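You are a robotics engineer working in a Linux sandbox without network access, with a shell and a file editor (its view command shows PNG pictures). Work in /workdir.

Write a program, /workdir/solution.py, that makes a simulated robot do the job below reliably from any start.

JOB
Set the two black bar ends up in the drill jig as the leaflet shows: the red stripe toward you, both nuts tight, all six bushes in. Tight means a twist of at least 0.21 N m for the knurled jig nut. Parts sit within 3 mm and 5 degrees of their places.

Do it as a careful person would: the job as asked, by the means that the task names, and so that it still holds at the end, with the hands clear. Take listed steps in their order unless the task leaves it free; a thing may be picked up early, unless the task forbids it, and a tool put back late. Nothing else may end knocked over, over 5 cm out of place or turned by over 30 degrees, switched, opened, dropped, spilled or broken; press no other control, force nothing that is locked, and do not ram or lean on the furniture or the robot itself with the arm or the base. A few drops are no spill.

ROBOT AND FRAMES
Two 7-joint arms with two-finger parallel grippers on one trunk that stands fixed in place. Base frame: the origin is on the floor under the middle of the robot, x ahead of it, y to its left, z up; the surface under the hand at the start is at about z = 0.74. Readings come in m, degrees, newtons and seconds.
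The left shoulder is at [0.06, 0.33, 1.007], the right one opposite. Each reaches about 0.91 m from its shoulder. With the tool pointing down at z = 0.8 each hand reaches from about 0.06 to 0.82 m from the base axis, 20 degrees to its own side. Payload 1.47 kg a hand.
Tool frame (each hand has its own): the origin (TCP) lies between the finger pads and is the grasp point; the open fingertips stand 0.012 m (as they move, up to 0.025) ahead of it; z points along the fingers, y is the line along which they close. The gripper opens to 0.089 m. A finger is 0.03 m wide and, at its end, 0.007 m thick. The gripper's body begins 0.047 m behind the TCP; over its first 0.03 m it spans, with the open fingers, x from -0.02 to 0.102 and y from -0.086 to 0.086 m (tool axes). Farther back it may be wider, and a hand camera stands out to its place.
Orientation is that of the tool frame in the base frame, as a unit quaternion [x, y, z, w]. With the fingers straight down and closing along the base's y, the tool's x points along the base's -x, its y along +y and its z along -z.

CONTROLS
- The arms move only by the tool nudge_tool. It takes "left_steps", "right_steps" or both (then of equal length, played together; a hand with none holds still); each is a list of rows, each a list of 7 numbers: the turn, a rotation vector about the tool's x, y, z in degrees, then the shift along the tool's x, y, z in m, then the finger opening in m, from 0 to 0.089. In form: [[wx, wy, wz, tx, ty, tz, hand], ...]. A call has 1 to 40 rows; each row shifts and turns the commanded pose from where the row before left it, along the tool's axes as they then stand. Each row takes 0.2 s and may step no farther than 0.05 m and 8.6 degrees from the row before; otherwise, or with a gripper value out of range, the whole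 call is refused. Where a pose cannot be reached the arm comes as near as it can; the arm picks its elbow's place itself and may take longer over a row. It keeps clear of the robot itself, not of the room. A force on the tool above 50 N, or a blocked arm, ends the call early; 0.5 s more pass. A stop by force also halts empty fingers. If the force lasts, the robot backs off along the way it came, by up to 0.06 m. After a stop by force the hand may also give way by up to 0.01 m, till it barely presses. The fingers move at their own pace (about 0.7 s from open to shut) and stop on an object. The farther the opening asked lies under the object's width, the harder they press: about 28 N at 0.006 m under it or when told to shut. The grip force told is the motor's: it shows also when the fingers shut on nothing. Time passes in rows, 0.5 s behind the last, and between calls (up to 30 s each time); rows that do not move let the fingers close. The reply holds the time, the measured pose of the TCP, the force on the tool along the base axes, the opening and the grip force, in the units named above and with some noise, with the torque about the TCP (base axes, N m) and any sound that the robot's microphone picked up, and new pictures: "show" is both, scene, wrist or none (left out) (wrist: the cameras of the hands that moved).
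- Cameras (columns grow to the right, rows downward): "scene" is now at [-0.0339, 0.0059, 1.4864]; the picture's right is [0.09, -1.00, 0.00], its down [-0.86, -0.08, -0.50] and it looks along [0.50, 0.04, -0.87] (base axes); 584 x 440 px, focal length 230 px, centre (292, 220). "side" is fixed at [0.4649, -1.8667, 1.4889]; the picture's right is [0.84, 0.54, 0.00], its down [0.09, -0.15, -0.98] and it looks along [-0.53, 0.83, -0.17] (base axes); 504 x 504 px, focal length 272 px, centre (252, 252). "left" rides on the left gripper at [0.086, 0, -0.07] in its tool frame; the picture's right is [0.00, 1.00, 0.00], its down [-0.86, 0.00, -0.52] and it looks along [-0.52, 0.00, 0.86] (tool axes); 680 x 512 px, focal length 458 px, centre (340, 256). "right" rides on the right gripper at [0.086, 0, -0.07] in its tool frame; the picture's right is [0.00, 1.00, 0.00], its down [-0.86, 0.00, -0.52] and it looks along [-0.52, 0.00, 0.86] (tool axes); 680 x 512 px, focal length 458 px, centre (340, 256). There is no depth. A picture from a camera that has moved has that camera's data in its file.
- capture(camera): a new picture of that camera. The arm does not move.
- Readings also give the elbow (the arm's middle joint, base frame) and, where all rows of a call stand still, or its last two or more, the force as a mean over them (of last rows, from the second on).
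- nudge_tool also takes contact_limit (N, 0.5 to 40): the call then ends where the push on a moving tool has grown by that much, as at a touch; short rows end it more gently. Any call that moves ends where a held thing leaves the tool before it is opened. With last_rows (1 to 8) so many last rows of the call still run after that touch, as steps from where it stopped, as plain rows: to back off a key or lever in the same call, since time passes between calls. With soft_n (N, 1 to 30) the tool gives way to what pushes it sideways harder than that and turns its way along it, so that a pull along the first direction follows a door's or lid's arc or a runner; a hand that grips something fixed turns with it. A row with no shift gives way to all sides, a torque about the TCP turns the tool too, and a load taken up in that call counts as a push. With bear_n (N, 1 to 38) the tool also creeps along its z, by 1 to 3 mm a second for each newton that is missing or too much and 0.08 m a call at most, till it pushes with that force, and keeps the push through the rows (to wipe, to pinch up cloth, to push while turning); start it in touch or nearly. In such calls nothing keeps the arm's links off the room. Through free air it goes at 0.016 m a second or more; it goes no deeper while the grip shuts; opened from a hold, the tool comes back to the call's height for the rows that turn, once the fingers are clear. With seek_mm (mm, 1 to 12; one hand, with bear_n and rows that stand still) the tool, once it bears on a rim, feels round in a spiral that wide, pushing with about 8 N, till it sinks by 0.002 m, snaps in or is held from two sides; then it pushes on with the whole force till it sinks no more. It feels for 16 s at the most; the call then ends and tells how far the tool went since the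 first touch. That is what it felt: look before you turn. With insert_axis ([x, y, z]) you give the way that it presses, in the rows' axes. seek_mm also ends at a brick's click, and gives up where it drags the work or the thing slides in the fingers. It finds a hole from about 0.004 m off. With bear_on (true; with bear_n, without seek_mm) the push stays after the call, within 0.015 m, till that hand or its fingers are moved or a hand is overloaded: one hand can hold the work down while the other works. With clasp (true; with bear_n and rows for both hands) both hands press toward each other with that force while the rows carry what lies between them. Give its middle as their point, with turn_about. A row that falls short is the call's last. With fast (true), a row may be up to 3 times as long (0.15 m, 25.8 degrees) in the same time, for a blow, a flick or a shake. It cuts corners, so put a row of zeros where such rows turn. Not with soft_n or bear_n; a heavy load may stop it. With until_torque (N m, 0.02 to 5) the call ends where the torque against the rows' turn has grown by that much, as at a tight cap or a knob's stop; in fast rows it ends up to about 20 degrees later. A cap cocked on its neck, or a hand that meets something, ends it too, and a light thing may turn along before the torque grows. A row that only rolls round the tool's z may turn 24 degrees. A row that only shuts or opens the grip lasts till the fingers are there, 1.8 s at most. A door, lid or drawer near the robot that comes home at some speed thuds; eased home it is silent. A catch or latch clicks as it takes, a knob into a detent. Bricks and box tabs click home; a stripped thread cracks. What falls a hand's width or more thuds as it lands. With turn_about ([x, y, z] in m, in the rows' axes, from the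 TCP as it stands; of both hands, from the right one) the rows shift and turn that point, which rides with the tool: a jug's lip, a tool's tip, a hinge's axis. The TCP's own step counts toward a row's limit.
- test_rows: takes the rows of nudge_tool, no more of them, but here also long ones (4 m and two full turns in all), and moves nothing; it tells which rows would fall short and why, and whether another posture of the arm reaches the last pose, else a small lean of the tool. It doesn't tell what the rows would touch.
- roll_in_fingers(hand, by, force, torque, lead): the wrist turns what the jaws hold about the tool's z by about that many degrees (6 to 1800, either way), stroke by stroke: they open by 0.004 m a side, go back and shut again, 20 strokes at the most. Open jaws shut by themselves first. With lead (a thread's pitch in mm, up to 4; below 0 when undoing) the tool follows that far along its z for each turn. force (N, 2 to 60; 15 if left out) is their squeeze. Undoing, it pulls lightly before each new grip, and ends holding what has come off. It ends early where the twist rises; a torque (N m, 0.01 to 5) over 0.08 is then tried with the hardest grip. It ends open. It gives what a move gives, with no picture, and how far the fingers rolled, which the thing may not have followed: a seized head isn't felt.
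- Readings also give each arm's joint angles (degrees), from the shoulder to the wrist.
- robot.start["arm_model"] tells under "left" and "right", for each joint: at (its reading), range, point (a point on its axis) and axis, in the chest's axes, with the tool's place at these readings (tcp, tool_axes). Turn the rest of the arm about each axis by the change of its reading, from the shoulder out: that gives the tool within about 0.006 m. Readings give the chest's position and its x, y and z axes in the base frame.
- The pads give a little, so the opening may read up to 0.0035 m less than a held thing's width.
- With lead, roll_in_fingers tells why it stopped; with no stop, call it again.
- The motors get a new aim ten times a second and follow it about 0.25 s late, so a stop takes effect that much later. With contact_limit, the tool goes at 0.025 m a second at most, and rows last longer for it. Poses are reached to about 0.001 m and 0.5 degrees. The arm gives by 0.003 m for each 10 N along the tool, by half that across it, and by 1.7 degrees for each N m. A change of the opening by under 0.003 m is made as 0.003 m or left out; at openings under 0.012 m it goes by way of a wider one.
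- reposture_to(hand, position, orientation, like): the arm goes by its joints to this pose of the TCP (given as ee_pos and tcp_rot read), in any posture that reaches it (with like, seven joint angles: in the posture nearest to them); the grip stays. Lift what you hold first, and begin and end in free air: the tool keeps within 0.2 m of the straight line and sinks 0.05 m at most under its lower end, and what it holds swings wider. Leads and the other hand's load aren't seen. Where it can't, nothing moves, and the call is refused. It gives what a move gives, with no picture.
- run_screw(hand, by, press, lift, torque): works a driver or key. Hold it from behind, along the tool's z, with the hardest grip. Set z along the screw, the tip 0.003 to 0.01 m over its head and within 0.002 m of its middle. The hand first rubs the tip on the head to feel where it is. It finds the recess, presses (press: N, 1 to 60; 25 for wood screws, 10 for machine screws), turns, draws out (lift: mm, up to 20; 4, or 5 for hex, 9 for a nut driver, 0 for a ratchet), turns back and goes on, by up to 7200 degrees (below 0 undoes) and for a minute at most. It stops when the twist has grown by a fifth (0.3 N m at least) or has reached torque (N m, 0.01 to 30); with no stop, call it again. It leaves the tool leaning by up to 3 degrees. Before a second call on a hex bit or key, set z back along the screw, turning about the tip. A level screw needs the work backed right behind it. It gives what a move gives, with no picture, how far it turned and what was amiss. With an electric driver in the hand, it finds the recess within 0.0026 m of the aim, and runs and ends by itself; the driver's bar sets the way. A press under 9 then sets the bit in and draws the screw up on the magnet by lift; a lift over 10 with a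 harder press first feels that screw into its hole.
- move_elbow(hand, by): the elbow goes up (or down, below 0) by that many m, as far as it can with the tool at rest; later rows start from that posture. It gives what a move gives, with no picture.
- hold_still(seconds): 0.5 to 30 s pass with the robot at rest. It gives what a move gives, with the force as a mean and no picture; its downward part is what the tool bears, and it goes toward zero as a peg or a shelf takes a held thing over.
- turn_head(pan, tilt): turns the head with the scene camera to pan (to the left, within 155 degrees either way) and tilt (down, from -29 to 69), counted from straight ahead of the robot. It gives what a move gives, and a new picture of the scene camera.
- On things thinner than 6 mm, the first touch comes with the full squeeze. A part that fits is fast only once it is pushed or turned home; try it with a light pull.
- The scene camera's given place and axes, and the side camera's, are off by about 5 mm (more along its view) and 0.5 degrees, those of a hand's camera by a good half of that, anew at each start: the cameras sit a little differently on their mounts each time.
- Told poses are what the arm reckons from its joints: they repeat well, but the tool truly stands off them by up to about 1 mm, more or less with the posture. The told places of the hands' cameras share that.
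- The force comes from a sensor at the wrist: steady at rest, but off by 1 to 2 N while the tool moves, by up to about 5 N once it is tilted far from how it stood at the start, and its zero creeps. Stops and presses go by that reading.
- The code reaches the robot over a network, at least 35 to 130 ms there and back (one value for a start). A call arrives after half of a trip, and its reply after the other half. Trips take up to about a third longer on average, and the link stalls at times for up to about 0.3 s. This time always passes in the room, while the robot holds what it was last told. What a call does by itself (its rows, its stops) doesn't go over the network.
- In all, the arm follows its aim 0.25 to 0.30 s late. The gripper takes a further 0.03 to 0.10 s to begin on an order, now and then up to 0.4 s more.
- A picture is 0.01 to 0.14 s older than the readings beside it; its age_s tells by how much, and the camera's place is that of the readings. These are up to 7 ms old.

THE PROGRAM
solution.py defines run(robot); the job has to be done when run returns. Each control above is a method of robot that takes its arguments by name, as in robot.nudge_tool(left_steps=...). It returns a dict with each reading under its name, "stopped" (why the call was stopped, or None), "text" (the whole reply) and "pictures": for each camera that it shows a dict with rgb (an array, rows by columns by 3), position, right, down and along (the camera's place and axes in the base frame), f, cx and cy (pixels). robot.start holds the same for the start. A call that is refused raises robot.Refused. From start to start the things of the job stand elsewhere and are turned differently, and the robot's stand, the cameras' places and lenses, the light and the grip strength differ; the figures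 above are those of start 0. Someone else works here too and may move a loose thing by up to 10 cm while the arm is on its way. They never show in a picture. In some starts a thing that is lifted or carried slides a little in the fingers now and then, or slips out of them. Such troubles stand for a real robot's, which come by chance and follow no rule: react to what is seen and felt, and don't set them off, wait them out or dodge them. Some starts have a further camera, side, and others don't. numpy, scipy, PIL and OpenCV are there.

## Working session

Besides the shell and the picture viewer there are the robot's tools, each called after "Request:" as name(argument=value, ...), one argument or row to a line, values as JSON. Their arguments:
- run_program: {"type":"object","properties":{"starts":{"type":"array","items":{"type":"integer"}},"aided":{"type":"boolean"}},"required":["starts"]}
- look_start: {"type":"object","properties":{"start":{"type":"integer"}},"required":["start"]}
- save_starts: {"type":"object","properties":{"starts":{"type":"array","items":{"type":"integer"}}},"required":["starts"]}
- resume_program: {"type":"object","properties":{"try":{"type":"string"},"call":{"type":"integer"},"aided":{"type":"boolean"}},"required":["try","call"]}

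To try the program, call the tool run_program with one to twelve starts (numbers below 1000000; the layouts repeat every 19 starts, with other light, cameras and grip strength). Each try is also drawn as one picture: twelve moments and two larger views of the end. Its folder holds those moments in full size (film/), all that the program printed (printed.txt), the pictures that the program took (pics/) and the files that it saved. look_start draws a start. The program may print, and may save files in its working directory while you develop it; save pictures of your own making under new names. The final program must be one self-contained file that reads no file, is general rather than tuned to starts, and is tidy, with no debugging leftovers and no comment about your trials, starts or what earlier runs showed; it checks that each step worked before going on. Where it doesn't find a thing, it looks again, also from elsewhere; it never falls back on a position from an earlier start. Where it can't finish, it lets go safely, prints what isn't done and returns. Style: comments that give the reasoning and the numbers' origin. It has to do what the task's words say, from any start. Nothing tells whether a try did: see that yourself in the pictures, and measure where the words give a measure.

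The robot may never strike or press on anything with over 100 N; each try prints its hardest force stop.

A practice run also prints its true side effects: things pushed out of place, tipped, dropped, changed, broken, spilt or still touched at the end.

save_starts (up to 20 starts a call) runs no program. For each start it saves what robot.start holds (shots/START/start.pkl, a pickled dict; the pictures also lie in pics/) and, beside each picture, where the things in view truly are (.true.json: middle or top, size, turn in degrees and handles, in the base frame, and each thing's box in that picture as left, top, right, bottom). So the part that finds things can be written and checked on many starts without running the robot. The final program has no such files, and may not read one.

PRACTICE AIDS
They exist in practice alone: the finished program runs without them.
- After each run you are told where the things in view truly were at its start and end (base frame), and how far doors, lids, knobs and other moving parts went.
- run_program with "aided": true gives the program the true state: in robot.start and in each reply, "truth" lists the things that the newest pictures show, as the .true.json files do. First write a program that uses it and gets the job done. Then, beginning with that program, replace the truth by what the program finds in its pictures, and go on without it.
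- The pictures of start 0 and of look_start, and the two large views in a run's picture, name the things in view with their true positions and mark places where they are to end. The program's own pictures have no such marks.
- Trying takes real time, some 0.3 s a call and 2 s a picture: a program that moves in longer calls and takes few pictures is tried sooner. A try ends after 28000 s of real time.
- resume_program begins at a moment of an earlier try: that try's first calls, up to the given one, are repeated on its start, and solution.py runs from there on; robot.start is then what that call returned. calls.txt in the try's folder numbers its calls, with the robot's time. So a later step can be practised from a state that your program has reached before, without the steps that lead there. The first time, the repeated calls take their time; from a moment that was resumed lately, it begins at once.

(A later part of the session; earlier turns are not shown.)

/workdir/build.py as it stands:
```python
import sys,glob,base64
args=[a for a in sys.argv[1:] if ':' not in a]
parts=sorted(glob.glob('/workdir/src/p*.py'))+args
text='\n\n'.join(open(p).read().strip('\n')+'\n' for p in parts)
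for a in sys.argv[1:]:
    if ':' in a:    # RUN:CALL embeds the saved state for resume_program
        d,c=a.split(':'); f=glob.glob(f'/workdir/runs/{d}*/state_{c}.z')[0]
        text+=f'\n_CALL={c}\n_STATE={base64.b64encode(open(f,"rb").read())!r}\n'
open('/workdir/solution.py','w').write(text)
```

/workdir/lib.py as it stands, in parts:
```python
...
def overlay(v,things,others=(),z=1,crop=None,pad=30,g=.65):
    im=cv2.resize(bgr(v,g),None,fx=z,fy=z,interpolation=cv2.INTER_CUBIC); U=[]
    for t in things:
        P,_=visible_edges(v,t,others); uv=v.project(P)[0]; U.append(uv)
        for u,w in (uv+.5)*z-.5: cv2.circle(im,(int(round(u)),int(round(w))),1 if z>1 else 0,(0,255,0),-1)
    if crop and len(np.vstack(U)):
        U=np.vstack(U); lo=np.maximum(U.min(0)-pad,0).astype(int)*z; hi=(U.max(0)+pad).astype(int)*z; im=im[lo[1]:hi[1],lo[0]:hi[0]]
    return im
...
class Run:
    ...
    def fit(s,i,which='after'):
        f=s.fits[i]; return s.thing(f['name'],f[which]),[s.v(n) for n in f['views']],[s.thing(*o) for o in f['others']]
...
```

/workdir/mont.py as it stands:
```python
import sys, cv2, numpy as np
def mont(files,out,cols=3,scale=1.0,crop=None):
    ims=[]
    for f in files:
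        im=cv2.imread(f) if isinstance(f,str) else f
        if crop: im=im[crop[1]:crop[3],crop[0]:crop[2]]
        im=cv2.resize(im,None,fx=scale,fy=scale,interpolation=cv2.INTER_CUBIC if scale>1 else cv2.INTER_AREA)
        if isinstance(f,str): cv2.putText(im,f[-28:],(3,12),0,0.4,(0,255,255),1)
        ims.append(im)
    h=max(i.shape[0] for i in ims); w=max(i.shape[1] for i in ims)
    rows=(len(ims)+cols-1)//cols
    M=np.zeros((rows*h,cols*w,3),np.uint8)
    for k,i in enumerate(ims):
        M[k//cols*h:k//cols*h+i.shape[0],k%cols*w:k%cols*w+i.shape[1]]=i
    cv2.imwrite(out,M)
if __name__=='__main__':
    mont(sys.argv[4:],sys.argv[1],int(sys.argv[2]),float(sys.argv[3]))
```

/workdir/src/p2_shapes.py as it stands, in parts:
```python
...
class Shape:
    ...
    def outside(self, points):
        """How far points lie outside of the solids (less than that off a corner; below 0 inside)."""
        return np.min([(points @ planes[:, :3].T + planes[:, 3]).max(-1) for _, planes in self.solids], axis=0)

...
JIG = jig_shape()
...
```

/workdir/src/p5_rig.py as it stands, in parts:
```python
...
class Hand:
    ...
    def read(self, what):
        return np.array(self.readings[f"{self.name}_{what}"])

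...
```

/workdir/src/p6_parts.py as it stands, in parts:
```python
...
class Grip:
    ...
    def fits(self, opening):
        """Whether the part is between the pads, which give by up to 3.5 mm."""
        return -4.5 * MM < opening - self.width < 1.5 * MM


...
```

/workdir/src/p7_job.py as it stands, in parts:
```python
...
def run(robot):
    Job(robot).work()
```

```bash
sleep 20; cat /tmp/a.txt /tmp/b.txt; top -bn1 | head -12
```

```text
0 n19 maxerr 1.9 strays 40161:  spi spi sad sad bar bar sle sle bri:l9 was:r0 was nut nut sma sma mid mid lar lar 100s
7 n19 maxerr 1.1 strays 36630:  spi:r0 spi sad sad bar bar sle sle bri2 was:r0 was nut nut sma:r0 sma mid mid lar lar 115s
2 n19 maxerr 2.5 strays 52718:  spi spi sad sad bar bar sle sle bri was was nut nut sma sma mid mid lar lar 92s
4 n19 maxerr 1.7 strays 56207:  spi spi sad sad bar bar sle sle bri:l3 was:r0 was nut nut sma sma mid mid lar lar 116s
6 n19 maxerr 1.3 strays 39688:  spi spi sad sad nut>(680,160) bar bar sle sle bri:l7 was was nut nut:r0 sma sma mid mid lar lar 146s
10 n19 maxerr 2.2 strays 50037:  spi spi sad sad bar bar sle sle bri was was nut nut sma sma mid mid lar lar 106s
11 n19 maxerr 2.2 strays 33018:  spi spi sad sad bar bar:r0 sle sle bri was was nut nut sma sma mid mid lar lar 116s
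13 n19 maxerr 1.8 strays 35853:  spi spi sad sad nut>(660,60) bar bar sle sle:r0 bri:l4 was was nut nut sma sma mid mid lar lar 118s
15 n19 maxerr 1.5 strays 35247:  spi spi sad sad nut:r0>(680,-39) bar bar sle sle bri:l5 was was nut:r0 nut:r0 sma sma mid mid lar lar 124s
17 n19 maxerr 0.7 strays 47038:  spi spi sad sad>(620,240) sad bar bar sle sle bri was was nut nut sma sma mid mid lar lar 111s
top - 07:23:22 up  1:22,  0 users,  load average: 4.01, 3.35, 1.91
Tasks: 85 total, 3 running, 82 sleep, 0 d-sleep, 0 stopped, 0 zombie
%Cpu(s):100.0 us,  0.0 sy,  0.0 ni,  0.0 id,  0.0 wa,  0.0 hi,  0.0 si,  0.0 st 
MiB Mem :   3984.7 total,   2921.5 free,    844.4 used,    440.1 buff/cache     
MiB Swap:      0.0 total,      0.0 free,      0.0 used.   3140.4 avail Mem 

  PID USER      PR  NI    VIRT    RES    SHR S  %CPU  %MEM     TIME+ COMMAND
 2888 agent     20   0  759548 317112  52812 R 103.6   7.8   9:59.72 python3.13
 2889 agent     20   0  747460 305652  52952 R  98.7   7.5  10:14.65 python3.13
    1 root      10 -10   65116  13116   9968 S   0.0   0.3   0:14.67 process_a+
    2 root      20   0       0      0      0 S   0.0   0.0   0:00.00 kthreadd
    3 root      20   0       0      0      0 S   0.0   0.0   0:00.00 pool_work+
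```

```bash
cd /workdir && cat /tmp/a.txt /tmp/b.txt | grep -E "^(8|9) "; pkill -f t2.py; python3 - <<'E'
def sub(p,a,b):
    s=open(p).read(); assert s.count(a)==1,(p,a,s.count(a)); open(p,'w').write(s.replace(a,b))
import cProfile,pstats,sys
sys.argv=['t2.py','2']
cProfile.run(open('t2.py').read(),'/tmp/prof')
pstats.Stats('/tmp/prof').sort_stats('cumtime').print_stats(28)
E
```

```text
2 n19 maxerr 2.5 strays 52718:  spi spi sad sad bar bar sle sle bri was was nut nut sma sma mid mid lar lar 35s
Sat Jan  2 07:24:10 2027    /tmp/prof

         7625084 function calls (7594052 primitive calls) in 36.188 seconds

   Ordered by: cumulative time
   List reduced from 2444 to 28 due to restriction <28>

   ncalls  tottime  percall  cumtime  percall filename:lineno(function)
    396/1    0.004    0.000   36.195   36.195 {built-in method builtins.exec}
       42    0.003    0.000   29.277    0.697 /workdir/src/p7_job.py:108(plan)
      158    0.021    0.000   29.274    0.185 /workdir/src/p7_job.py:95(best_turn)
       19    0.001    0.000   26.861    1.414 /workdir/src/p7_job.py:172(bring)
     2098    3.286    0.002   20.792    0.010 /workdir/src/p2_shapes.py:59(outside)
   177635   18.637    0.000   18.637    0.000 {method 'reduce' of 'numpy.ufunc' objects}
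    77484    0.032    0.000   17.613    0.000 {method 'max' of 'numpy.ndarray' objects}
       19    0.000    0.000   13.283    0.699 <string>:5(take)
      154    0.013    0.000    7.249    0.047 /workdir/src/p5_rig.py:152(rate)
      156    1.040    0.007    5.971    0.038 /workdir/src/p1_arm.py:52(postures)
        1    0.000    0.000    5.506    5.506 /workdir/src/p7_job.py:65(take_stock)
        9    0.001    0.000    4.816    0.535 /workdir/src/p6_parts.py:101(find)
     4994    2.252    0.000    3.986    0.001 /workdir/src/p1_arm.py:37(forward)
       11    0.183    0.017    2.724    0.248 /workdir/src/p4_fit.py:107(search)
        2    0.001    0.000    2.421    1.210 /workdir/src/p7_job.py:187(clear_the_way)
       27    0.042    0.002    2.386    0.088 /workdir/src/p4_fit.py:49(fit)
     2911    2.152    0.001    2.152    0.001 {matchTemplate}
      864    0.033    0.000    2.038    0.002 /workdir/src/p4_fit.py:3(visible_edges)
    14592    0.021    0.000    1.712    0.000 /workdir/src/p2_shapes.py:134(hides)
    15456    1.077    0.000    1.587    0.000 /workdir/src/p2_shapes.py:98(hides)
      156    0.180    0.001    1.299    0.008 /workdir/src/p5_rig.py:144(gaps)
      158    0.166    0.001    0.789    0.005 /workdir/src/p7_job.py:90(obstacles)
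      156    0.602    0.004    0.608    0.004 /workdir/src/p5_rig.py:35(gaps)
    52471    0.544    0.000    0.544    0.000 /workdir/src/p0_head.py:51(apply)
```

```bash
cd /workdir && cat > ed.py <<'E'
def sub(p,a,b):
    p='/workdir/src/'+p if '/' not in p else p
    s=open(p).read(); assert s.count(a)==1,(p,a,s.count(a)); open(p,'w').write(s.replace(a,b))
def cut(p,a,b,new):
    p='/workdir/src/'+p if '/' not in p else p
    s=open(p).read(); i=s.index(a); j=s.index(b,i) if b else len(s); open(p,'w').write(s[:i]+new+s[j:])
E
python3 - <<'E'
from ed import *
sub('p2_shapes.py','np.min([(points @ planes[:, :3].T + planes[:, 3]).max(-1) for','np.min([(planes[:, :3] @ points.T + planes[:, 3:]).max(0) for')
E
export OPENBLAS_NUM_THREADS=1; ls runs | head -30; timeout 250 python3 t2.py 8 9 2
```

```text
002_start0
003_start0
004_start14
005_start0
005_start7
006_start0
006_start7
007_start10
007_start11
007_start13
007_start15
007_start17
007_start2
007_start4
007_start6
007_start8
007_start9
008_start4
009_start4
2 n19 maxerr 2.5 strays 52718:  spi spi sad sad bar bar sle sle bri was was nut nut sma sma mid mid lar lar 15s
8 n19 maxerr 1.8 strays 43227:  spi spi sad sad bar bar sle sle bri3 was was nut nut sma sma mid mid lar lar 14s
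9 n19 maxerr 1.0 strays 55303:  spi spi sad sad bar bar sle sle bri:l3 was was nut nut sma sma mid mid lar lar 14s
```

```bash
cd /workdir && python3 build.py d_log.py
```

```text
(no output)
```

Request:
run_program(
  starts=[1,3,5],
)

```text
start 1: the program crashed; ended at 206 s after 91 calls; force stops 0; side effects: none; picture: runs/010_start1/film.png
truly, at the start (base frame, m): jig bridge plate middle [0.339, 0.088, 0.746], turned -87.0 degrees; jig spigot middle [0.266, 0.274, 0.77], turned -96.0 degrees; jig saddle middle [0.571, 0.064, 0.754], turned -120.0 degrees; black bar end middle [0.491, 0.427, 0.763], turned 20.0 degrees; jig sleeve middle [0.374, 0.349, 0.757], turned 151.0 degrees; thick washer middle [0.271, 0.329, 0.772], turned -96.0 degrees; jig spigot middle [0.236, -0.025, 0.77], turned -96.0 degrees; jig saddle middle [0.331, -0.108, 0.754], turned 63.0 degrees; black bar end middle [0.478, -0.094, 0.763], turned 2.0 degrees; jig sleeve middle [0.458, -0.011, 0.757], turned -145.0 degrees; thick washer middle [0.231, -0.079, 0.772], turned -96.0 degrees; knurled jig nut middle [0.365, 0.284, 0.748], turned -74.0 degrees; knurled jig nut middle [0.302, -0.189, 0.748], turned 82.0 degrees; stripped bar end middle [0.486, -0.234, 0.761], turned -180.0 degrees; jig leaflet middle [0.743, 0.167, 0.873], turned -92.0 degrees; wooden spindle middle [0.34, -0.24, 0.776], turned -90.0 degrees
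truly, at the end (base frame, m): jig bridge plate middle [0.339, 0.088, 0.746], turned -87.0 degrees; jig spigot middle [0.266, 0.274, 0.77], turned -96.0 degrees; jig saddle middle [0.571, 0.064, 0.754], turned -120.0 degrees; black bar end middle [0.491, 0.427, 0.763], turned 20.0 degrees; thick washer middle [0.271, 0.329, 0.772], turned -96.0 degrees; large drill bush middle [0.253, 0.145, 0.762], turned -96.0 degrees; middle drill bush middle [0.257, 0.184, 0.762], turned -96.0 degrees; small drill bush middle [0.261, 0.224, 0.762], turned -96.0 degrees; jig spigot middle [0.236, -0.025, 0.77], turned -96.0 degrees; jig saddle middle [0.331, -0.108, 0.754], turned 63.0 degrees; black bar end middle [0.478, -0.094, 0.763], turned 2.0 degrees; jig sleeve middle [0.458, -0.011, 0.757], turned -145.0 degrees; thick washer middle [0.231, -0.079, 0.772], turned -96.0 degrees; large drill bush middle [0.249, 0.105, 0.762], turned -96.0 degrees; middle drill bush middle [0.245, 0.065, 0.762], turned -96.0 degrees; small drill bush middle [0.241, 0.025, 0.762], turned -96.0 degrees
left spigot: the spigot isn't where it was
left spigot: the spigot isn't where it was
left spigot: the spigot isn't where it was
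left spigot: the spigot isn't where it was
left spigot: the spigot isn't where it was
Traceback (most recent call last):
  File "solution.py", line 1474, in run
    try: _run(robot)
         ~~~~^^^^^^^
  File "solution.py", line 1410, in run
    Job(robot).work()
    ~~~~~~~~~~~~~~~^^
  File "solution.py", line 1181, in work
    self.carry_out(step)
    ~~~~~~~~~~~~~~^^^^^^
  File "solution.py", line 1461, in g
    r=f(self,*a,**k)
  File "solution.py", line 1198, in carry_out
    raise Trouble(f"the {step} doesn't go in")
<run_path>.Trouble: the left spigot doesn't go in

start 3: the program ran to its end; ended at 1192 s after 513 calls; force stops 0; side effects: none; picture: runs/010_start3/film.png
truly, at the start (base frame, m): jig bridge plate middle [0.392, 0.112, 0.746], turned -90.0 degrees; jig spigot middle [0.314, 0.248, 0.77], turned -89.0 degrees; jig saddle middle [0.507, 0.269, 0.754], turned -132.0 degrees; black bar end middle [0.429, 0.415, 0.763], turned -20.0 degrees; jig sleeve middle [0.535, -0.028, 0.757], turned 137.0 degrees; thick washer middle [0.313, 0.303, 0.772], turned -89.0 degrees; jig spigot middle [0.319, -0.052, 0.77], turned -89.0 degrees; jig saddle middle [0.614, -0.008, 0.754], turned -163.0 degrees; black bar end middle [0.542, -0.124, 0.763], turned 37.0 degrees; jig sleeve middle [0.28, -0.148, 0.757], turned 0.0 degrees; thick washer middle [0.319, -0.107, 0.772], turned -89.0 degrees; knurled jig nut middle [0.569, 0.257, 0.748], turned 63.0 degrees; knurled jig nut middle [0.427, -0.12, 0.748], turned -170.0 degrees; wooden spindle middle [0.39, -0.24, 0.776], turned -90.0 degrees; jig parts block middle [0.316, 0.098, 0.757], turned -89.0 degrees; wooden spindle middle [0.39, -0.305, 0.776], turned -90.0 degrees
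truly, at the end (base frame, m): jig bridge plate middle [0.522, 0.11, 0.801], turned -90.0 degrees; jig spigot middle [0.47, 0.145, 0.768], turned -121.0 degrees; jig saddle middle [0.522, 0.145, 0.766], turned -90.0 degrees; black bar end middle [0.526, 0.145, 0.794], turned 0.0 degrees; large drill bush middle [0.506, 0.144, 0.812], turned -75.0 degrees; middle drill bush middle [0.522, 0.144, 0.807], turned -60.0 degrees; small drill bush middle [0.541, 0.143, 0.813], turned -92.0 degrees; jig spigot middle [0.47, 0.075, 0.768], turned -60.0 degrees; jig saddle middle [0.522, 0.075, 0.766], turned -90.0 degrees; black bar end middle [0.526, 0.075, 0.794], turned 0.0 degrees; jig sleeve middle [0.522, 0.028, 0.777], turned 45.0 degrees; thick washer middle [0.523, 0.028, 0.809], turned -60.0 degrees; large drill bush middle [0.505, 0.074, 0.807], turned -60.0 degrees; middle drill bush middle [0.523, 0.075, 0.807], turned -60.0 degrees; small drill bush middle [0.541, 0.074, 0.812], turned -62.0 degrees; knurled jig nut middle [0.522, 0.192, 0.82], turned 48.0 degrees
right nut: the fingers shut to 22.4 mm on the nut

start 5: the program ran to its end; ended at 1127 s after 464 calls; force stops 0; side effects: none; picture: runs/010_start5/film.png
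truly, at the start (base frame, m): jig bridge plate middle [0.341, 0.123, 0.746], turned -92.0 degrees; jig spigot middle [0.261, 0.19, 0.77], turned -93.0 degrees; jig saddle middle [0.327, -0.016, 0.754], turned -9.0 degrees; black bar end middle [0.376, 0.368, 0.763], turned -65.0 degrees; jig sleeve middle [0.472, 0.208, 0.757], turned 116.0 degrees; thick washer middle [0.264, 0.245, 0.772], turned -93.0 degrees; jig spigot middle [0.248, -0.11, 0.77], turned -93.0 degrees; jig saddle middle [0.595, 0.02, 0.754], turned -57.0 degrees; black bar end middle [0.492, -0.163, 0.763], turned -142.0 degrees; jig sleeve middle [0.291, -0.229, 0.757], turned 84.0 degrees; thick washer middle [0.246, -0.165, 0.772], turned -93.0 degrees; knurled jig nut middle [0.504, 0.294, 0.748], turned 97.0 degrees; knurled jig nut middle [0.341, -0.076, 0.748], turned 113.0 degrees; wooden spindle middle [0.34, -0.29, 0.776], turned -90.0 degrees; wooden spindle middle [0.34, -0.355, 0.776], turned -90.0 degrees; stripped bar end middle [0.486, -0.284, 0.761], turned -180.0 degrees
truly, at the end (base frame, m): jig bridge plate middle [0.472, 0.06, 0.801], turned -90.0 degrees; jig spigot middle [0.42, 0.095, 0.768], turned -103.0 degrees; jig saddle middle [0.472, 0.025, 0.766], turned 90.0 degrees; black bar end middle [0.476, 0.095, 0.794], turned 0.0 degrees; thick washer middle [0.472, 0.142, 0.809], turned -120.0 degrees; large drill bush middle [0.455, 0.094, 0.81], turned -75.0 degrees; middle drill bush middle [0.342, -0.005, 0.747], turned 139.0 degrees; small drill bush middle [0.476, 0.094, 0.814], turned -96.0 degrees; jig spigot middle [0.42, 0.025, 0.768], turned -91.0 degrees; jig saddle middle [0.472, 0.095, 0.766], turned -90.0 degrees; black bar end middle [0.476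, 0.025, 0.794], turned 0.0 degrees; jig sleeve middle [0.472, -0.022, 0.777], turned 173.0 degrees; thick washer middle [0.472, -0.022, 0.809], turned -105.0 degrees; large drill bush middle [0.454, 0.025, 0.807], turned -60.0 degrees; middle drill bush middle [0.472, 0.025, 0.807], turned -60.0 degrees; small drill bush middle [0.491, 0.025, 0.807], turned -45.0 degrees
```

```bash
cd /workdir; grep -v "^   c" runs/010_start1/log.txt | head -24 | cut -c1-220; for s in 3 5; do echo START $s; grep -E "carry_out|mouth|sought|home|seen|pressed|!!|roll_" runs/010_start$s/log.txt | cut -c1-200; done
```

```text
  f0 calibrate jig v[6, 7, 8, 9] share 0.97 moved [ 1.84  0.9   0.    0.    0.   -0.06]
== take_stock
  f1 take_stock block v[2, 3, 4, 5] share 0.77 moved [0.38 1.11 0.17 0.   0.   0.47]
   stock [('bridge plate', [340, 90, 741]), ('bar end', [423, -95, 740]), ('bar end', [438, 408, 740]), ('sleeve', [458, -10, 740]), ('sleeve', [374, 350, 741]), ('saddle', [332, -107, 740]), ('saddle', [571, 65, 740]), 
== carry_out left spigot
   state 18
== take spigot[267.  294.4 746.2]
  f27 take spigot v[10] share 0.18 moved [-5.52  2.98  0.02 -0.   -0.   -0.  ] agree 0.00
!!  left spigot: the spigot isn't where it was
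== free_hand
== take_stock
  f28 take_stock block v[11, 12, 13, 14] share 0.87 moved [ 0.58 -1.83  0.3  -0.    0.   -0.5 ]
   stock [('bridge plate', [340, 89, 741]), ('bar end', [422, -95, 740]), ('bar end', [438, 409, 740]), ('sleeve', [458, -10, 740]), ('sleeve', [373, 350, 740]), ('saddle', [571, 65, 741]), ('saddle', [332, -107, 741]), 
== take spigot[260.7 280.2 746.3]
  f54 calibrate jig v[15, 16, 17, 18] share 0.95 moved [-0.6  -0.78 -0.    0.    0.    0.16]
  f55 take spigot v[19] share 0.27 moved [ 2.16  2.74  0.09  0.   -0.   -0.  ] agree 0.00
!!  left spigot: the spigot isn't where it was
== free_hand
== take_stock
  f56 take_stock block v[20, 21, 22, 23] share 0.81 moved [ 0.41  0.65  0.11  0.    0.   -0.52]
   stock [('bridge plate', [340, 90, 740]), ('bar end', [422, -94, 740]), ('bar end', [438, 409, 740]), ('sleeve', [458, -10, 740]), ('sleeve', [374, 350, 740]), ('saddle', [332, -106, 740]), ('saddle', [571, 65, 740]), 
== take spigot[263.7 297.3 746.2]
  f83 take spigot v[24] share 0.24 moved [ 1.74 -0.3  -0.01 -0.    0.    0.  ] agree 0.00
!!  left spigot: the spigot isn't where it was
START 3
== carry_out left spigot
   mouth False 13.02 [ 0.12 -0.43]
   home 0.23 [0.1 0.2]
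   seen 0.81 [-0.26  0.14  0.34] [ 0.1 -0.2 -0. ]
== carry_out right spigot
   mouth False 11.27 [-0.02 -0.9 ]
   home -0.53 [ 0.36 -1.07]
   seen 0.89 [-0.17  0.46 -0.2 ] [0.  0.1 0. ]
== carry_out left saddle
   mouth False 8.11 [ 0.79 -0.08]
   home 0.71 [0.19 0.12]
   seen 0.92 [-0.48  0.39 -0.18] [ 0.  -0.1 -0.2]
== carry_out right saddle
   mouth False 4.07 [-0.36  0.11]
   home -0.33 [0.19 0.36]
   seen 1.0 [ 0.09 -0.06 -0.59] [ 0.2 -0.   0. ]
== carry_out left bar end
   mouth False 16.55 [-0.06 -0.22]
   home -0.15 [ 0.16 -0.28]
   seen 0.73 [ 0.15 -0.28  0.7 ] [ 0.5  1.3 -0. ]
== carry_out right bar end
   mouth False 17.65 [-0.2   0.11]
   home -0.45 [ 0.28 -0.09]
   seen 0.79 [ 0.38 -0.13  0.16] [0.6 1.3 0.3]
== carry_out left sleeve
   mouth False 66.67 [ 0.09 -0.43]
   home 1.17 [ 0.19 -0.3 ]
   seen 0.78 [-0.39 -0.01  0.91] [-0.5 -0.1 -0. ]
== carry_out right sleeve
   mouth False 65.11 [-0.65 -0.76]
   home 1.61 [ 0.11 -0.9 ]
   seen 0.8 [-0.25 -0.16  0.94] [-0.3  0.1 -0. ]
== carry_out bridge plate
   mouth False 35.12 [0.3  0.41]
   home 34.52 [-0.04  0.35]
   seen 0.96 [-0.02 -0.07  0.33] [-0.2  0.   0.2]
== carry_out left washer
   mouth False 18.64 [ 0.05 -0.13]
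   home 1.54 [ 0.3  -0.04]
   seen 0.81 [ 0.29 -0.07  1.51] [ 0.1  0.3 -0. ]
== carry_out right washer
   mouth False 18.46 [-0.05  0.27]
   home 0.76 [0.15 0.07]
   seen 0.83 [-0.18 -0.27  1.3 ] [ 0.4 -0.3 -0. ]
== carry_out left nut
   mouth False 14.51 [-0.65  0.04]
   home 7.91 [-0.45  0.14]
   c280 l roll_ {'by': 1800, 'force': 20, 'torque': 0.3, 'lead': 1.25} t568 [521.9 192.1 848.2] F [-0.1 -0.1  0.1] w44.8 q3 25  {'fingers rolled': 1120.0, 'strokes': 7}
   c281 l roll_ {'by': 1800, 'force': 20, 'torque': 0.3, 'lead': 1.25} t629 [521.9 192.  845.6] F [ 0.1 -0.2 -0.1] w44.8 q3 26  {'fingers rolled': 900.0, 'strokes': 6}
   c282 l roll_ {'by': 1800, 'force': 20, 'torque': 0.3, 'lead': 1.25} t654 [522.1 192.1 845.3] F [ 0.  -0.3 -0.2] w44.4 q3 15 STOP the twist at the wrist rose to the torque asked for {'fingers rolled
   seen 0.7 [-0.02  0.13  1.32] [ 0.8 -0.7  0. ]
== carry_out right nut
!!  right nut: the fingers shut to 22.4 mm on the nut
   mouth False 14.56 [-0.38  0.12]
   home 7.36 [-0.28 -0.18]
   c324 l roll_ {'by': 1800, 'force': 20, 'torque': 0.3, 'lead': 1.25} t787 [521.6  28.3 845.9] F [ 0.2 -0.4 -0.1] w44.4 q3 47  {'fingers rolled': 1200.0, 'strokes': 7}
   c325 l roll_ {'by': 1800, 'force': 20, 'torque': 0.3, 'lead': 1.25} t849 [522.7  27.9 841.6] F [ 0.1  0.1 -0.1] w44.1 q3 47  {'fingers rolled': 900.0, 'strokes': 6}
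   c326 l roll_ {'by': 1800, 'force': 20, 'torque': 0.3, 'lead': 1.25} t871 [522.7  27.6 841.2] F [ 0.1 -0.1  0. ] w44.1 q3 15 STOP the twist at the wrist rose to the torque asked for {'fingers rolled
   seen 0.81 [-0.36  0.29  1.12] [ 0.9 -0.7  0. ]
== carry_out left small bush
   mouth False 9.66 [ 0.77 -0.48]
   home 4.97 [ 3.4  -2.08]
   seen 0.6 [0.28 0.29 2.54] [ 0.1 -1.1 -0. ]
   pressed 5 7.51
   pressed 10 7.51
   pressed 20 7.41
   pressed 30 7.21
   seen 0.69 [-0.03  0.24  2.75] [-0.8 -1.6  0. ]
   pressed 5 7.41
   pressed 10 7.41
   pressed 20 7.31
   pressed 30 7.31
   seen 0.64 [-0.04  0.17  3.05] [-1.7 -2.7  0. ]
   pressed 5 7.41
   pressed 10 7.41
   pressed 20 7.31
   pressed 30 7.31
== carry_out right small bush
   mouth False 8.63 [ 0.83 -0.35]
   home 4.04 [ 2.29 -1.63]
   seen 0.66 [-0.25  0.12  3.45] [ 0.  -2.6 -0. ]
   pressed 5 6.25
   pressed 10 6.25
   pressed 20 6.15
   pressed 30 6.35
   seen 0.7 [ 0.21 -0.    2.44] [-1.1 -1.3  0. ]
   pressed 5 6.15
   pressed 10 6.15
   pressed 20 6.15
   pressed 30 5.95
   seen 0.82 [ 0.32 -0.07  2.  ] [-0.9 -1.   0. ]
   pressed 5 5.95
   pressed 10 5.85
   pressed 20 5.85
   pressed 30 5.65
== carry_out left middle bush
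   mouth False 10.2 [ 0.41 -0.21]
   home 0.4 [ 0.31 -0.21]
   seen 0.68 [0.22 0.33 0.11] [-0.2  0.3  0. ]
== carry_out right middle bush
   mouth False 6.21 [0.21 0.11]
   home 0.61 [ 0.87 -0.04]
   seen 0.64 [-0.03 -0.1   0.03] [-0.1 -0.1  0. ]
== carry_out left large bush
   mouth False 9.39 [ 0.86 -0.06]
   home 4.49 [ 3.49 -0.34]
   seen 0.62 [-0.26  0.15  0.02] [-0.1 -1.3 -0. ]
== carry_out right large bush
   mouth False 5.2 [0.21 0.21]
   home 0.41 [0.29 0.02]
   seen 0.82 [-0.1   0.17 -0.19] [ 0.2 -0.2  0. ]
START 5
== carry_out left spigot
   mouth False 11.44 [0.47 0.24]
   home 0.43 [0.05 0.48]
   seen 0.78 [-0.46 -0.31  0.74] [ 0.3  0.9 -0. ]
== carry_out right spigot
   mouth False 12.24 [ 0.73 -0.45]
   home 0.84 [ 0.11 -0.12]
   seen 0.69 [-0.38 -0.06  0.99] [ 0.2  0.6 -0. ]
== carry_out left saddle
   mouth False 2.64 [0.17 0.14]
   home 0.24 [0.47 0.63]
   seen 0.98 [0.24 0.45 0.13] [ 0.3 -0.  -0. ]
== carry_out right saddle
   mouth False 2.17 [-0.19  0.22]
   home 0.37 [0.41 0.72]
   seen 0.87 [ 0.03 -0.14  0.11] [ 0.2 -0.3 -0.1]
== carry_out left bar end
   mouth False 16.7 [-0.12 -0.05]
   home -0.5 [ 0.04 -0.36]
   seen 0.72 [ 0.61 -0.27  0.22] [-0.8 -0.2  0.2]
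== carry_out right bar end
   mouth False 17.35 [-0.27  0.15]
   home 0.25 [ 0.23 -0.35]
   seen 0.83 [ 0.52 -0.19  1.17] [0.5 0.8 0.1]
== carry_out left sleeve
   mouth False 65.33 [-0.04  0.04]
   home 0.73 [0.46 0.24]
   seen 0.97 [-0.21  0.13  0.97] [-0.1 -0.2  0. ]
== carry_out right sleeve
   mouth False 66.52 [0.13 0.12]
   home 1.02 [0.43 0.12]
   seen 0.98 [ 0.26 -0.09  0.72] [-0.1  0.  -0. ]
== carry_out bridge plate
   mouth False 30.44 [-0.49  0.57]
   home 0.28 [0.23 0.07]
   seen 0.97 [0.19 0.17 0.58] [-0.   0.1  0. ]
== carry_out left washer
   mouth False 19.93 [-0.2  -0.18]
   home 0.53 [0.75 0.37]
   seen 0.73 [-0.14 -0.28  0.48] [ 0.5  0.2 -0. ]
== carry_out right washer
   mouth False 19.35 [-0.04  0.49]
   home 1.24 [0.76 1.17]
   seen 0.84 [-0.06 -1.01  0.77] [ 0.6  0.1 -0. ]
== carry_out left nut
   mouth False 16.95 [0.36 0.24]
   home 7.65 [-0.3   0.16]
   c289 l roll_ {'by': 1800, 'force': 20, 'torque': 0.3, 'lead': 1.25} t601 [472.4 141.9 847.6] F [-0.7 -0.5  0. ] w44.4 q3 22  {'fingers rolled': 1050.0, 'strokes': 7}
   c290 l roll_ {'by': 1800, 'force': 20, 'torque': 0.3, 'lead': 1.25} t661 [472.2 142.1 844.5] F [-0.9 -0.8  0. ] w44.4 q3 23  {'fingers rolled': 900.0, 'strokes': 6}
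   c291 l roll_ {'by': 1800, 'force': 20, 'torque': 0.3, 'lead': 1.25} t694 [472.4 141.8 843.9] F [-1.  -0.8 -0.2] w44.4 q3 12 STOP the twist at the wrist rose to the torque asked for {'fingers rolled
   seen 0.8 [ 0.13 -0.01  0.51] [-0.4  0.7 -0. ]
== carry_out right nut
   mouth False 13.96 [ 0.15 -0.22]
   home 7.76 [-0.25  0.02]
   c313 l roll_ {'by': 1800, 'force': 20, 'torque': 0.3, 'lead': 1.25} t791 [471.7 -22.5 849. ] F [-0.8 -0.8 -0.1] w44.4 q3 49  {'fingers rolled': 1120.0, 'strokes': 7}
   c314 l roll_ {'by': 1800, 'force': 20, 'torque': 0.3, 'lead': 1.25} t852 [472.  -21.1 846.4] F [-0.9 -0.8  0.1] w44.4 q3 50  {'fingers rolled': 900.0, 'strokes': 6}
   c315 l roll_ {'by': 1800, 'force': 20, 'torque': 0.3, 'lead': 1.25} t875 [471.2 -22.3 846.5] F [-0.9 -0.5  0.2] w44.4 q3 32 STOP the twist at the wrist rose to the torque asked for {'fingers rolled
   seen 0.77 [0.07 0.26 0.8 ] [ 1.  -0.4 -0. ]
== carry_out left small bush
   mouth False 11.33 [ 1.41 -0.52]
   home 1.63 [ 2.21 -1.02]
   seen 0.35 [0.57 0.14 1.06] [-0.2  0.8 -0. ]
== carry_out right small bush
   mouth False 5.32 [-0.48  0.06]
   home 0.82 [0.42 0.06]
   seen 0.92 [ 0.12 -0.39  0.34] [0.  0.3 0. ]
== carry_out left middle bush
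   mouth False 17.25 [ 1.22 -0.58]
   home 6.35 [ 1.97 -0.48]
   seen 0.47 [0.28 0.24 0.4 ] [-1.1  0.4  0. ]
== carry_out right middle bush
   mouth False 6.28 [-0.02  0.01]
   home 0.08 [ 0.35 -0.07]
   seen 0.73 [ 0.06  0.19 -0.2 ] [0.1 0.2 0. ]
== carry_out left large bush
   mouth False 8.09 [ 0.95 -0.54]
   home 1.59 [ 2.88 -0.44]
   seen 0.59 [-0.14  0.52  3.53] [-0.4 -2.4 -0. ]
   pressed 5 5.28
   pressed 10 5.28
   pressed 20 3.38
   pressed 30 3.08
   seen 0.46 [-0.09  0.76  0.39] [-3.6 -1.5 -0. ]
== carry_out right large bush
   mouth False 6.14 [-0.28 -0.02]
   home 0.04 [ 0.22 -0.32]
   seen 0.79 [0.   0.19 0.26] [-0.  -0.3  0. ]
```

```bash
cd /workdir && sed -n '/carry_out left small/,/carry_out right small/p' runs/010_start3/log.txt | cut -c1-200 | head -40; grep -n -A12 "== take nut" runs/010_start3/log.txt | sed -n 14,32p | cut -c1-200; grep -B14 -A3 "mouth False 35" runs/010_start3/log.txt | cut -c1-200
```

```text
== carry_out left small bush
   state 330
== take small bush[314.9 198.5 751.2]
   c331 l nudge2  t878 [522.6  27.6 909.9] F [ 0.1 -0.1 -0.2] w18.9 q3 16  
   c332 l repos  t880 [314.6 199.2 910.2] F [ 0.1  0.  -0.3] w18.9 q3 19  
   c333 l nudge1 {'show': 'wrist'} t880 [314.9 198.9 910.4] F [ 0.2 -0.2 -0.1] w18.9 q3 19  
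  f170 take small bush v[68] share 0.90 moved [-0.58  0.42  0.04  0.    0.   -0.  ] agree 0.00
   c334 l nudge21 {'contact_limit': 6} t885 [315.1 198.3 806.8] F [ 0.   0.1 -0.1] w18.9 q3 23  
   c335 l nudge1 {'show': 'wrist'} t886 [315.1 198.3 807. ] F [ 0.  -0.2  0. ] w18.9 q3 23  
  f171 take small bush v[68, 69] share 0.89 moved [-0.06 -0.14  0.67  0.    0.   -0.  ] agree 0.00
   c336 l nudge1  t887 [315.2 198.  808. ] F [0.2 0.  0. ] w18.9 q3 23  
   c337 l nudge6 {'contact_limit': 6} t889 [314.3 198.9 791. ] F [ 0.  -0.1 -0.1] w18.9 q3 24  
   c338 l nudge2  t890 [314.3 198.9 791.1] F [0.1 0.  0. ] w11.9 q3 24  
   c339 l nudge5  t892 [315.3 198.4 809.2] F [ 0.1 -0.1 -0.3] w11.9 q3 23  
   c340 l nudge5  t893 [314.5 198.6 911.5] F [-0.2  0.2 -0.2] w11.9 q3 18  
== insert bridge plate[522.5 109.4 795. ]
   c341 l repos  t896 [538.9 145.  909.8] F [ 0.   0.1 -0.2] w11.9 q3 1  
   c342 l nudge11 {'contact_limit': 6} t900 [539.3 145.  858.5] F [ 0.  -0.1 -0.1] w11.9 q3 1  
   c343 l nudge1 {'show': 'wrist'} t901 [539.3 145.  858.5] F [ 0.   0.  -0.1] w11.9 q3 1  
  f172 see_hold small bush v[70] share 0.94 moved [-0.29 -0.    0.02 -0.13 -0.01 -0.  ]
  f173 insert bridge plate v[70] share 0.93 moved [-0.37  0.2   0.34 -0.   -0.    0.09]
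   c344 l nudge4  t902 [539.3 145.1 849.2] F [ 0.2 -0.2  0. ] w11.9 q3 1  
   c345 l nudge5 {'contact_limit': 12} t904 [540.3 144.6 845.2] F [-1.1  0.6  5.2] w11.9 q3 1  
   mouth False 9.66 [ 0.77 -0.48]
   c346 l nudge1 {'contact_limit': 12} t905 [540.3 144.8 844.5] F [-0.4 -0.2  6.4] w11.9 q3 1  
   c347 l nudge7 {'contact_limit': 12} t907 [542.5 143.2 840.5] F [-0.9  0.2 13.4] w11.9 q3 1  
   home 4.97 [ 3.4  -2.08]
   c348 l nudge2  t908 [542.4 143.1 840.4] F [ 0.  -0.1  0. ] w19.2 q3 1  
   c349 l nudge6  t910 [539.2 145.2 856.3] F [0.2 0.  0. ] w19.2 q3 1  
   c350 l nudge1 {'show': 'wrist'} t911 [538.9 145.2 856. ] F [ 0.1 -0.1 -0.3] w19.2 q3 1  
  f174 confirm small bush v[71] share 0.60 moved [ 0.28  0.29  2.54  0.07 -1.1  -0.  ] agree 0.00
  f175 confirm small bush v[71] share 0.60 moved [-0.11  0.34  0.31  0.39 -1.56  0.  ] agree 0.00
  f176 confirm small bush v[71] share 0.44 moved [ 0.06  0.52  0.07 -0.04  0.71  0.  ] agree 0.00
  f177 confirm small bush v[71] share 0.38 moved [ 0.29  0.35  0.18 -0.52  0.04 -0.  ] agree 0.00
   seen 0.6 [0.28 0.29 2.54] [ 0.1 -1.1 -0. ]
   c351 l nudge2  t912 [538.9 145.3 855.9] F [ 0.2  0.  -0.2] w0.0 q3 1  
   c352 l nudge2  t913 [539.6 145.  850.1] F [-0.2  0.3  1.7] w0.0 q3 1  
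   c353 l nudge19 {'contact_limit': 5} t915 [539.5 145.  850.1] F [0.2 0.  0.7] w0.0 q3 1 STOP stopped in row 4 (left hand): TOUCH 
   pressed 5 7.51
   c354 l nudge20 {'contact_limit': 10} t917 [539.5 145.  850.1] F [-0.2  0.2  1.2] w0.0 q3 1 STOP stopped in row 7 (left hand): TOUCH 
--
507:== take nut[ 424.8 -121.3  740.3]
508-   c287 l nudge2  t660 [522.1 192.4 910. ] F [ 0.  -0.5 -0.2] w36.4 q3 16  
509-   c288 l repos  t662 [ 425.2 -122.2  910.5] F [-0.3 -0.7  0.3] w36.4 q3 2  
510-   c289 l nudge1 {'show': 'wrist'} t662 [ 425.  -121.5  910.4] F [-0.1 -0.4  0. ] w36.4 q3 2  
511-  f157 take nut v[58] share 0.87 moved [ 1.79 -1.42  0.08 -0.   -0.    0.  ] agree 0.89
512-   c290 l nudge25 {'contact_limit': 6} t668 [ 428.5 -121.4  790.2] F [ 0.  -0.3  0.1] w36.4 q3 3  
513-   c291 l nudge1 {'show': 'wrist'} t669 [ 428.5 -121.3  790.2] F [ 0.  -0.4  0.2] w36.4 q3 3  
514-  f158 take nut v[58, 59] share 0.53 moved [-0.01  0.    0.07 -0.   -0.    0.  ] agree 0.22
515-   c292 l nudge1  t670 [ 428.5 -121.4  790.3] F [ 0.  -0.2  0.2] w36.4 q3 3  
516-   c293 l nudge7 {'contact_limit': 6} t672 [ 428.4 -121.2  771.7] F [ 0.1 -0.4  0.1] w36.4 q3 3  
517-   c294 l nudge2  t673 [ 428.5 -121.2  772. ] F [-0.1 -0.3  0. ] w22.4 q3 3  
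518-!!  right nut: the fingers shut to 22.4 mm on the nut
519-== free_hand
--
534:== take nut[416.  -66.2 740.1]
535-   c306 l nudge2  t694 [ 470.   200.  1080.5] F [ 0.  -0.2 -0.2] w36.0 q3 -4  
536-   c307 l repos  t695 [415.9 -66.8 909.6] F [ 0.  -0.6  0. ] w36.0 q3 -0  
537-   c308 l nudge1 {'show': 'wrist'} t696 [415.8 -66.3 910.2] F [ 0.  -0.3 -0.1] w36.0 q3 -0  
  f110 see_hold bridge plate v[44] share 0.09 moved [-0.84 -0.14 -0.54  0.36 -1.4   0.32]
  f111 see_hold bridge plate v[44] share 0.25 moved [ 0.47  0.44  3.31 -0.5  -0.05  0.07]
  f112 see_hold bridge plate v[44] share 0.26 moved [ 0.4   0.42  0.69 -0.6   0.36  0.06]
  f113 see_hold bridge plate v[44] share 0.13 moved [-0.73 -0.63 -0.27 -1.13 -0.15  0.79]
  f114 see_hold bridge plate v[44] share 0.21 moved [ 0.36  0.17  1.1   0.17 -4.56  0.12]
  f115 see_hold bridge plate v[44] share 0.33 moved [-0.67  0.24  2.47  0.09  2.05  0.04]
  f116 see_hold bridge plate v[44] share 0.34 moved [-1.02  0.27 -0.23  0.1   1.8   0.07]
  f117 see_hold bridge plate v[44] share 0.37 moved [-0.59  0.5  -1.64  0.07  4.53 -0.3 ]
  f118 insert jig v[44] share 0.00 moved [ 0. -0. -0. -0.  0.  0.]
   c209 l nudge4  t386 [523.3 109.1 858.4] F [ 0.2  0.  -3. ] w56.0 q3 0  
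   c210 l nudge1  t387 [523.3 108.8 858.5] F [ 0.1 -0.1 -3.2] w56.0 q3 0  
   c211 l nudge1  t388 [522.2 108.6 858.7] F [ 0.2  0.  -3.2] w56.0 q3 0  
   c212 l nudge1  t388 [522.3 108.6 858.6] F [ 0.2 -0.1 -3.2] w56.0 q3 0  
   c213 l nudge5 {'contact_limit': 12} t390 [523.2 109.1 855.2] F [-4.4  3.2  5.3] w56.0 q3 0  
   mouth False 35.12 [0.3  0.41]
   c214 l nudge10 {'contact_limit': 12} t392 [522.9 109.  854.6] F [ 0.  0. -3.] w56.0 q3 0 STOP stopped in row 4 (left hand): TOUCH 
   home 34.52 [-0.04  0.35]
   c215 l nudge2  t393 [523.2 107.9 855.1] F [0.1 0.  0.1] w62.6 q3 0  
```

```bash
cd /workdir && export OPENBLAS_NUM_THREADS=1 && cat > t10.py <<'E'
from lib import *
R=Run('010_start1'); t,V,O=R.fit(1)
mont([overlay(v,[t]+[o for o in O if o.shape is not JIG],O) for v in V],'v/a.png',2,1.2)
E
python3 t10.py
```

```text
(no output)
```

View /workdir/v/a.png

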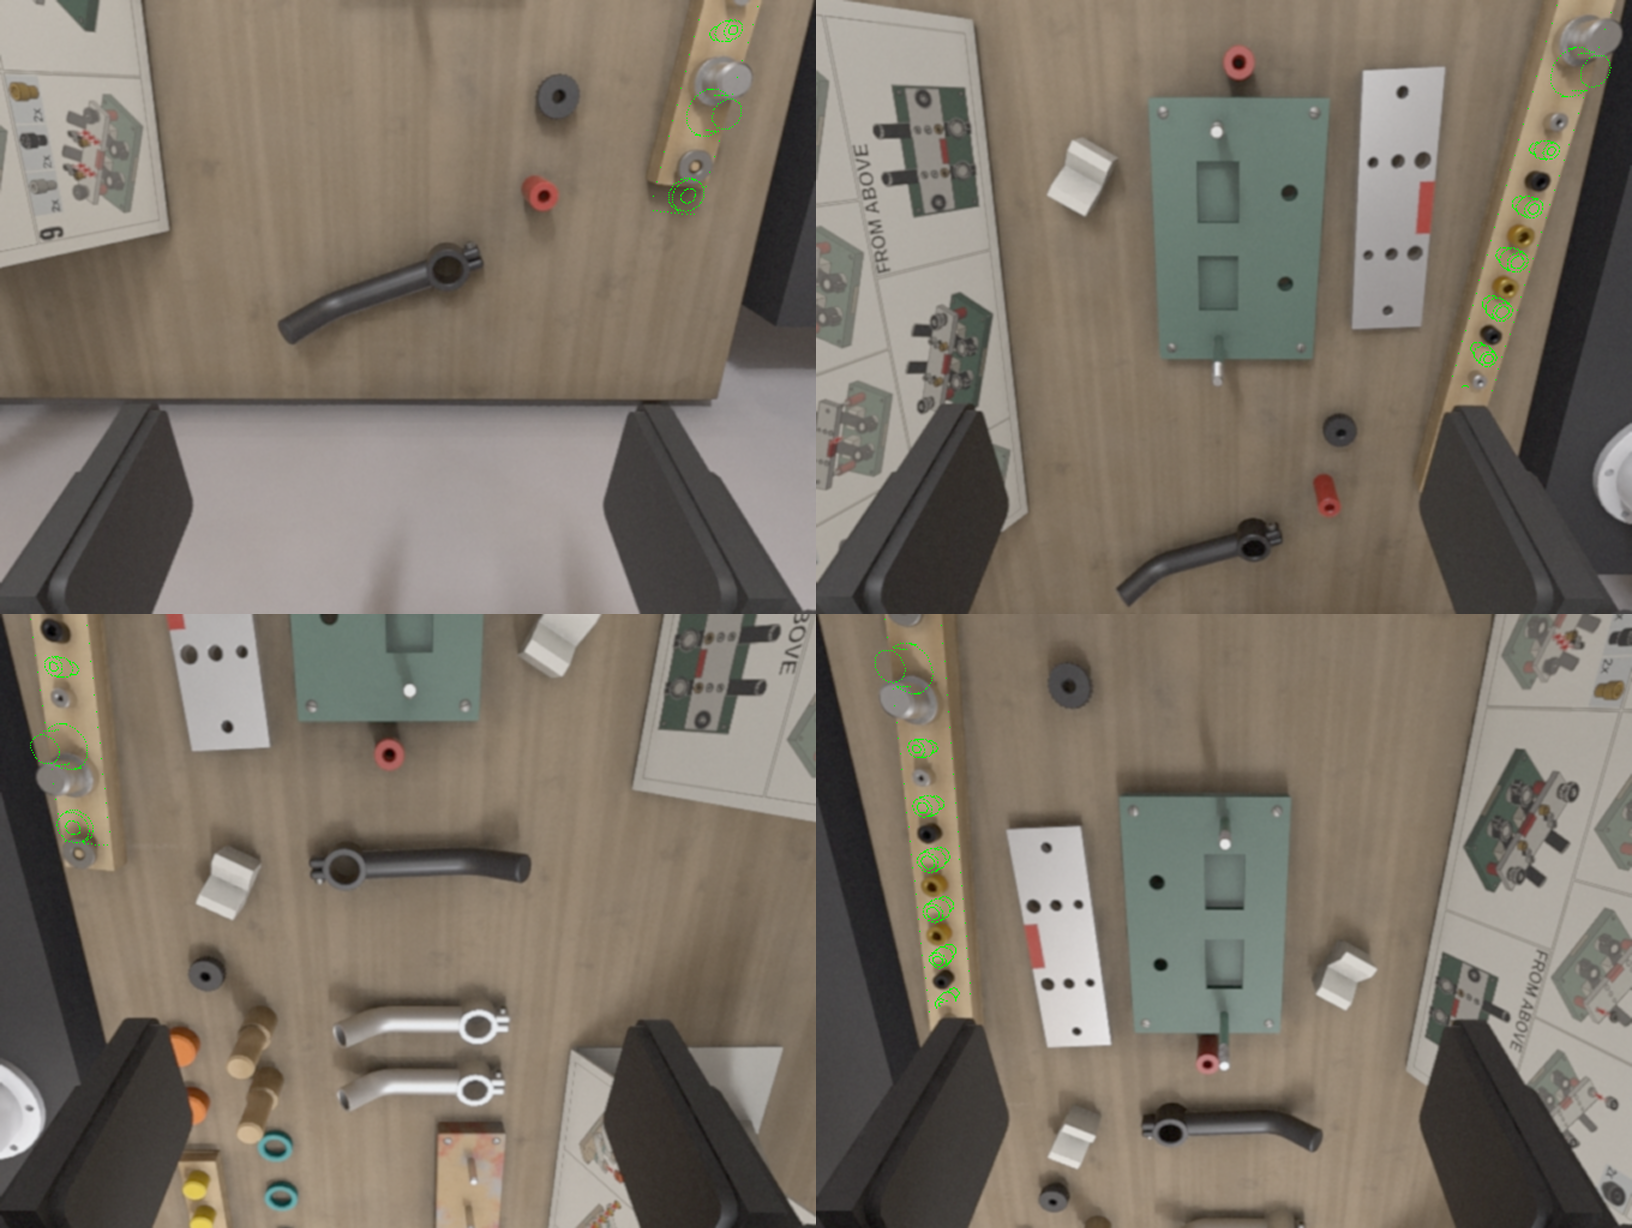

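```bash
cd /workdir && export OPENBLAS_NUM_THREADS=1 && grep -A22 "== take bridge" runs/010_start3/log.txt | cut -c1-170; cat > t10.py <<'E'
from lib import *
R=Run('010_start3')
i=[k for k,f in enumerate(R.fits) if f['who']=='see_hold' and f['name']=='bridge plate']
t,V,O=R.fit(i[0],'before'); a=overlay(V[0],[t],O); 
b=max(i,key=lambda k:R.fits[k]['share']); t,V,O=R.fit(b); 
mont([a,overlay(V[0],[t],O)],'v/a.png',2,1.4)
E
python3 t10.py
```

```text
== take bridge plate[394. 111. 740.]
   c196 l nudge2  t362 [521.6  27.6 910.5] F [0.1 0.1 0. ] w62.6 q3 1  
   c197 l repos  t363 [393.6 110.7 910.3] F [ 0.1 -0.1 -0.2] w62.6 q3 2  
   c198 l nudge1 {'show': 'wrist'} t364 [393.8 110.8 910.7] F [0.2 0.1 0. ] w62.6 q3 2  
  f96 take bridge plate v[42] share 0.96 moved [-0.9  -0.1  -0.16 -0.   -0.    0.18] agree 0.92
   c199 l nudge27 {'contact_limit': 6} t370 [393.9 110.8 780.5] F [ 0.  -0.1  0.2] w62.6 q3 2  
   c200 l nudge1 {'show': 'wrist'} t371 [393.6 110.9 780.3] F [0.1 0.  0. ] w62.6 q3 2  
  f97 take bridge plate v[42, 43] share 0.65 moved [-0.13  0.34  0.59 -0.    0.    0.05] agree 0.92
   c201 l nudge1  t372 [393.9 111.  781.6] F [-0.1  0.   0. ] w62.6 q3 2  
   c202 l nudge6 {'contact_limit': 6} t374 [393.6 111.3 765.4] F [ 0.  -0.1  0.1] w62.6 q3 2  
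   c203 l nudge2  t376 [394.1 111.6 765.3] F [-0.1 -0.3  0.1] w56.0 q3 2  
   c204 l nudge5  t377 [393.9 111.6 783.4] F [ 0.1  0.  -3.2] w56.0 q3 2  
   c205 l nudge6  t379 [393.6 111.5 910.5] F [ 0.2  0.  -3.2] w56.0 q3 3  
== insert
   c206 l repos  t381 [522.8 109.7 909.3] F [-0.2  0.1 -3.3] w56.0 q3 -0  
   c207 l nudge9 {'contact_limit': 6} t383 [522.9 109.7 867.6] F [ 0.1 -0.1 -3.1] w56.0 q3 -0  
   c208 l nudge1 {'show': 'wrist'} t384 [523.  109.7 867.9] F [ 0.1  0.  -3.1] w56.0 q3 -0  
  f98 see_hold bridge plate v[44] share 0.77 moved [-1.03  0.34  0.18 -0.1   0.08  0.23]
  f99 see_hold bridge plate v[44] share 0.77 moved [-1.05  0.34 -2.81 -0.11  0.07  0.23]
  f100 see_hold bridge plate v[44] share 0.17 moved [ 0.77  0.43  1.15 -0.03 -3.11 -0.86]
  f101 see_hold bridge plate v[44] share 0.77 moved [-1.01  0.34  3.16 -0.09  0.09  0.23]
  f102 see_hold bridge plate v[44] share 0.33 moved [-0.55 -0.11  1.33 -0.03 -3.35  0.63]
  f103 see_hold bridge plate v[44] share 0.35 moved [-0.05  0.17 -0.36  0.27 -1.44  0.35]
```

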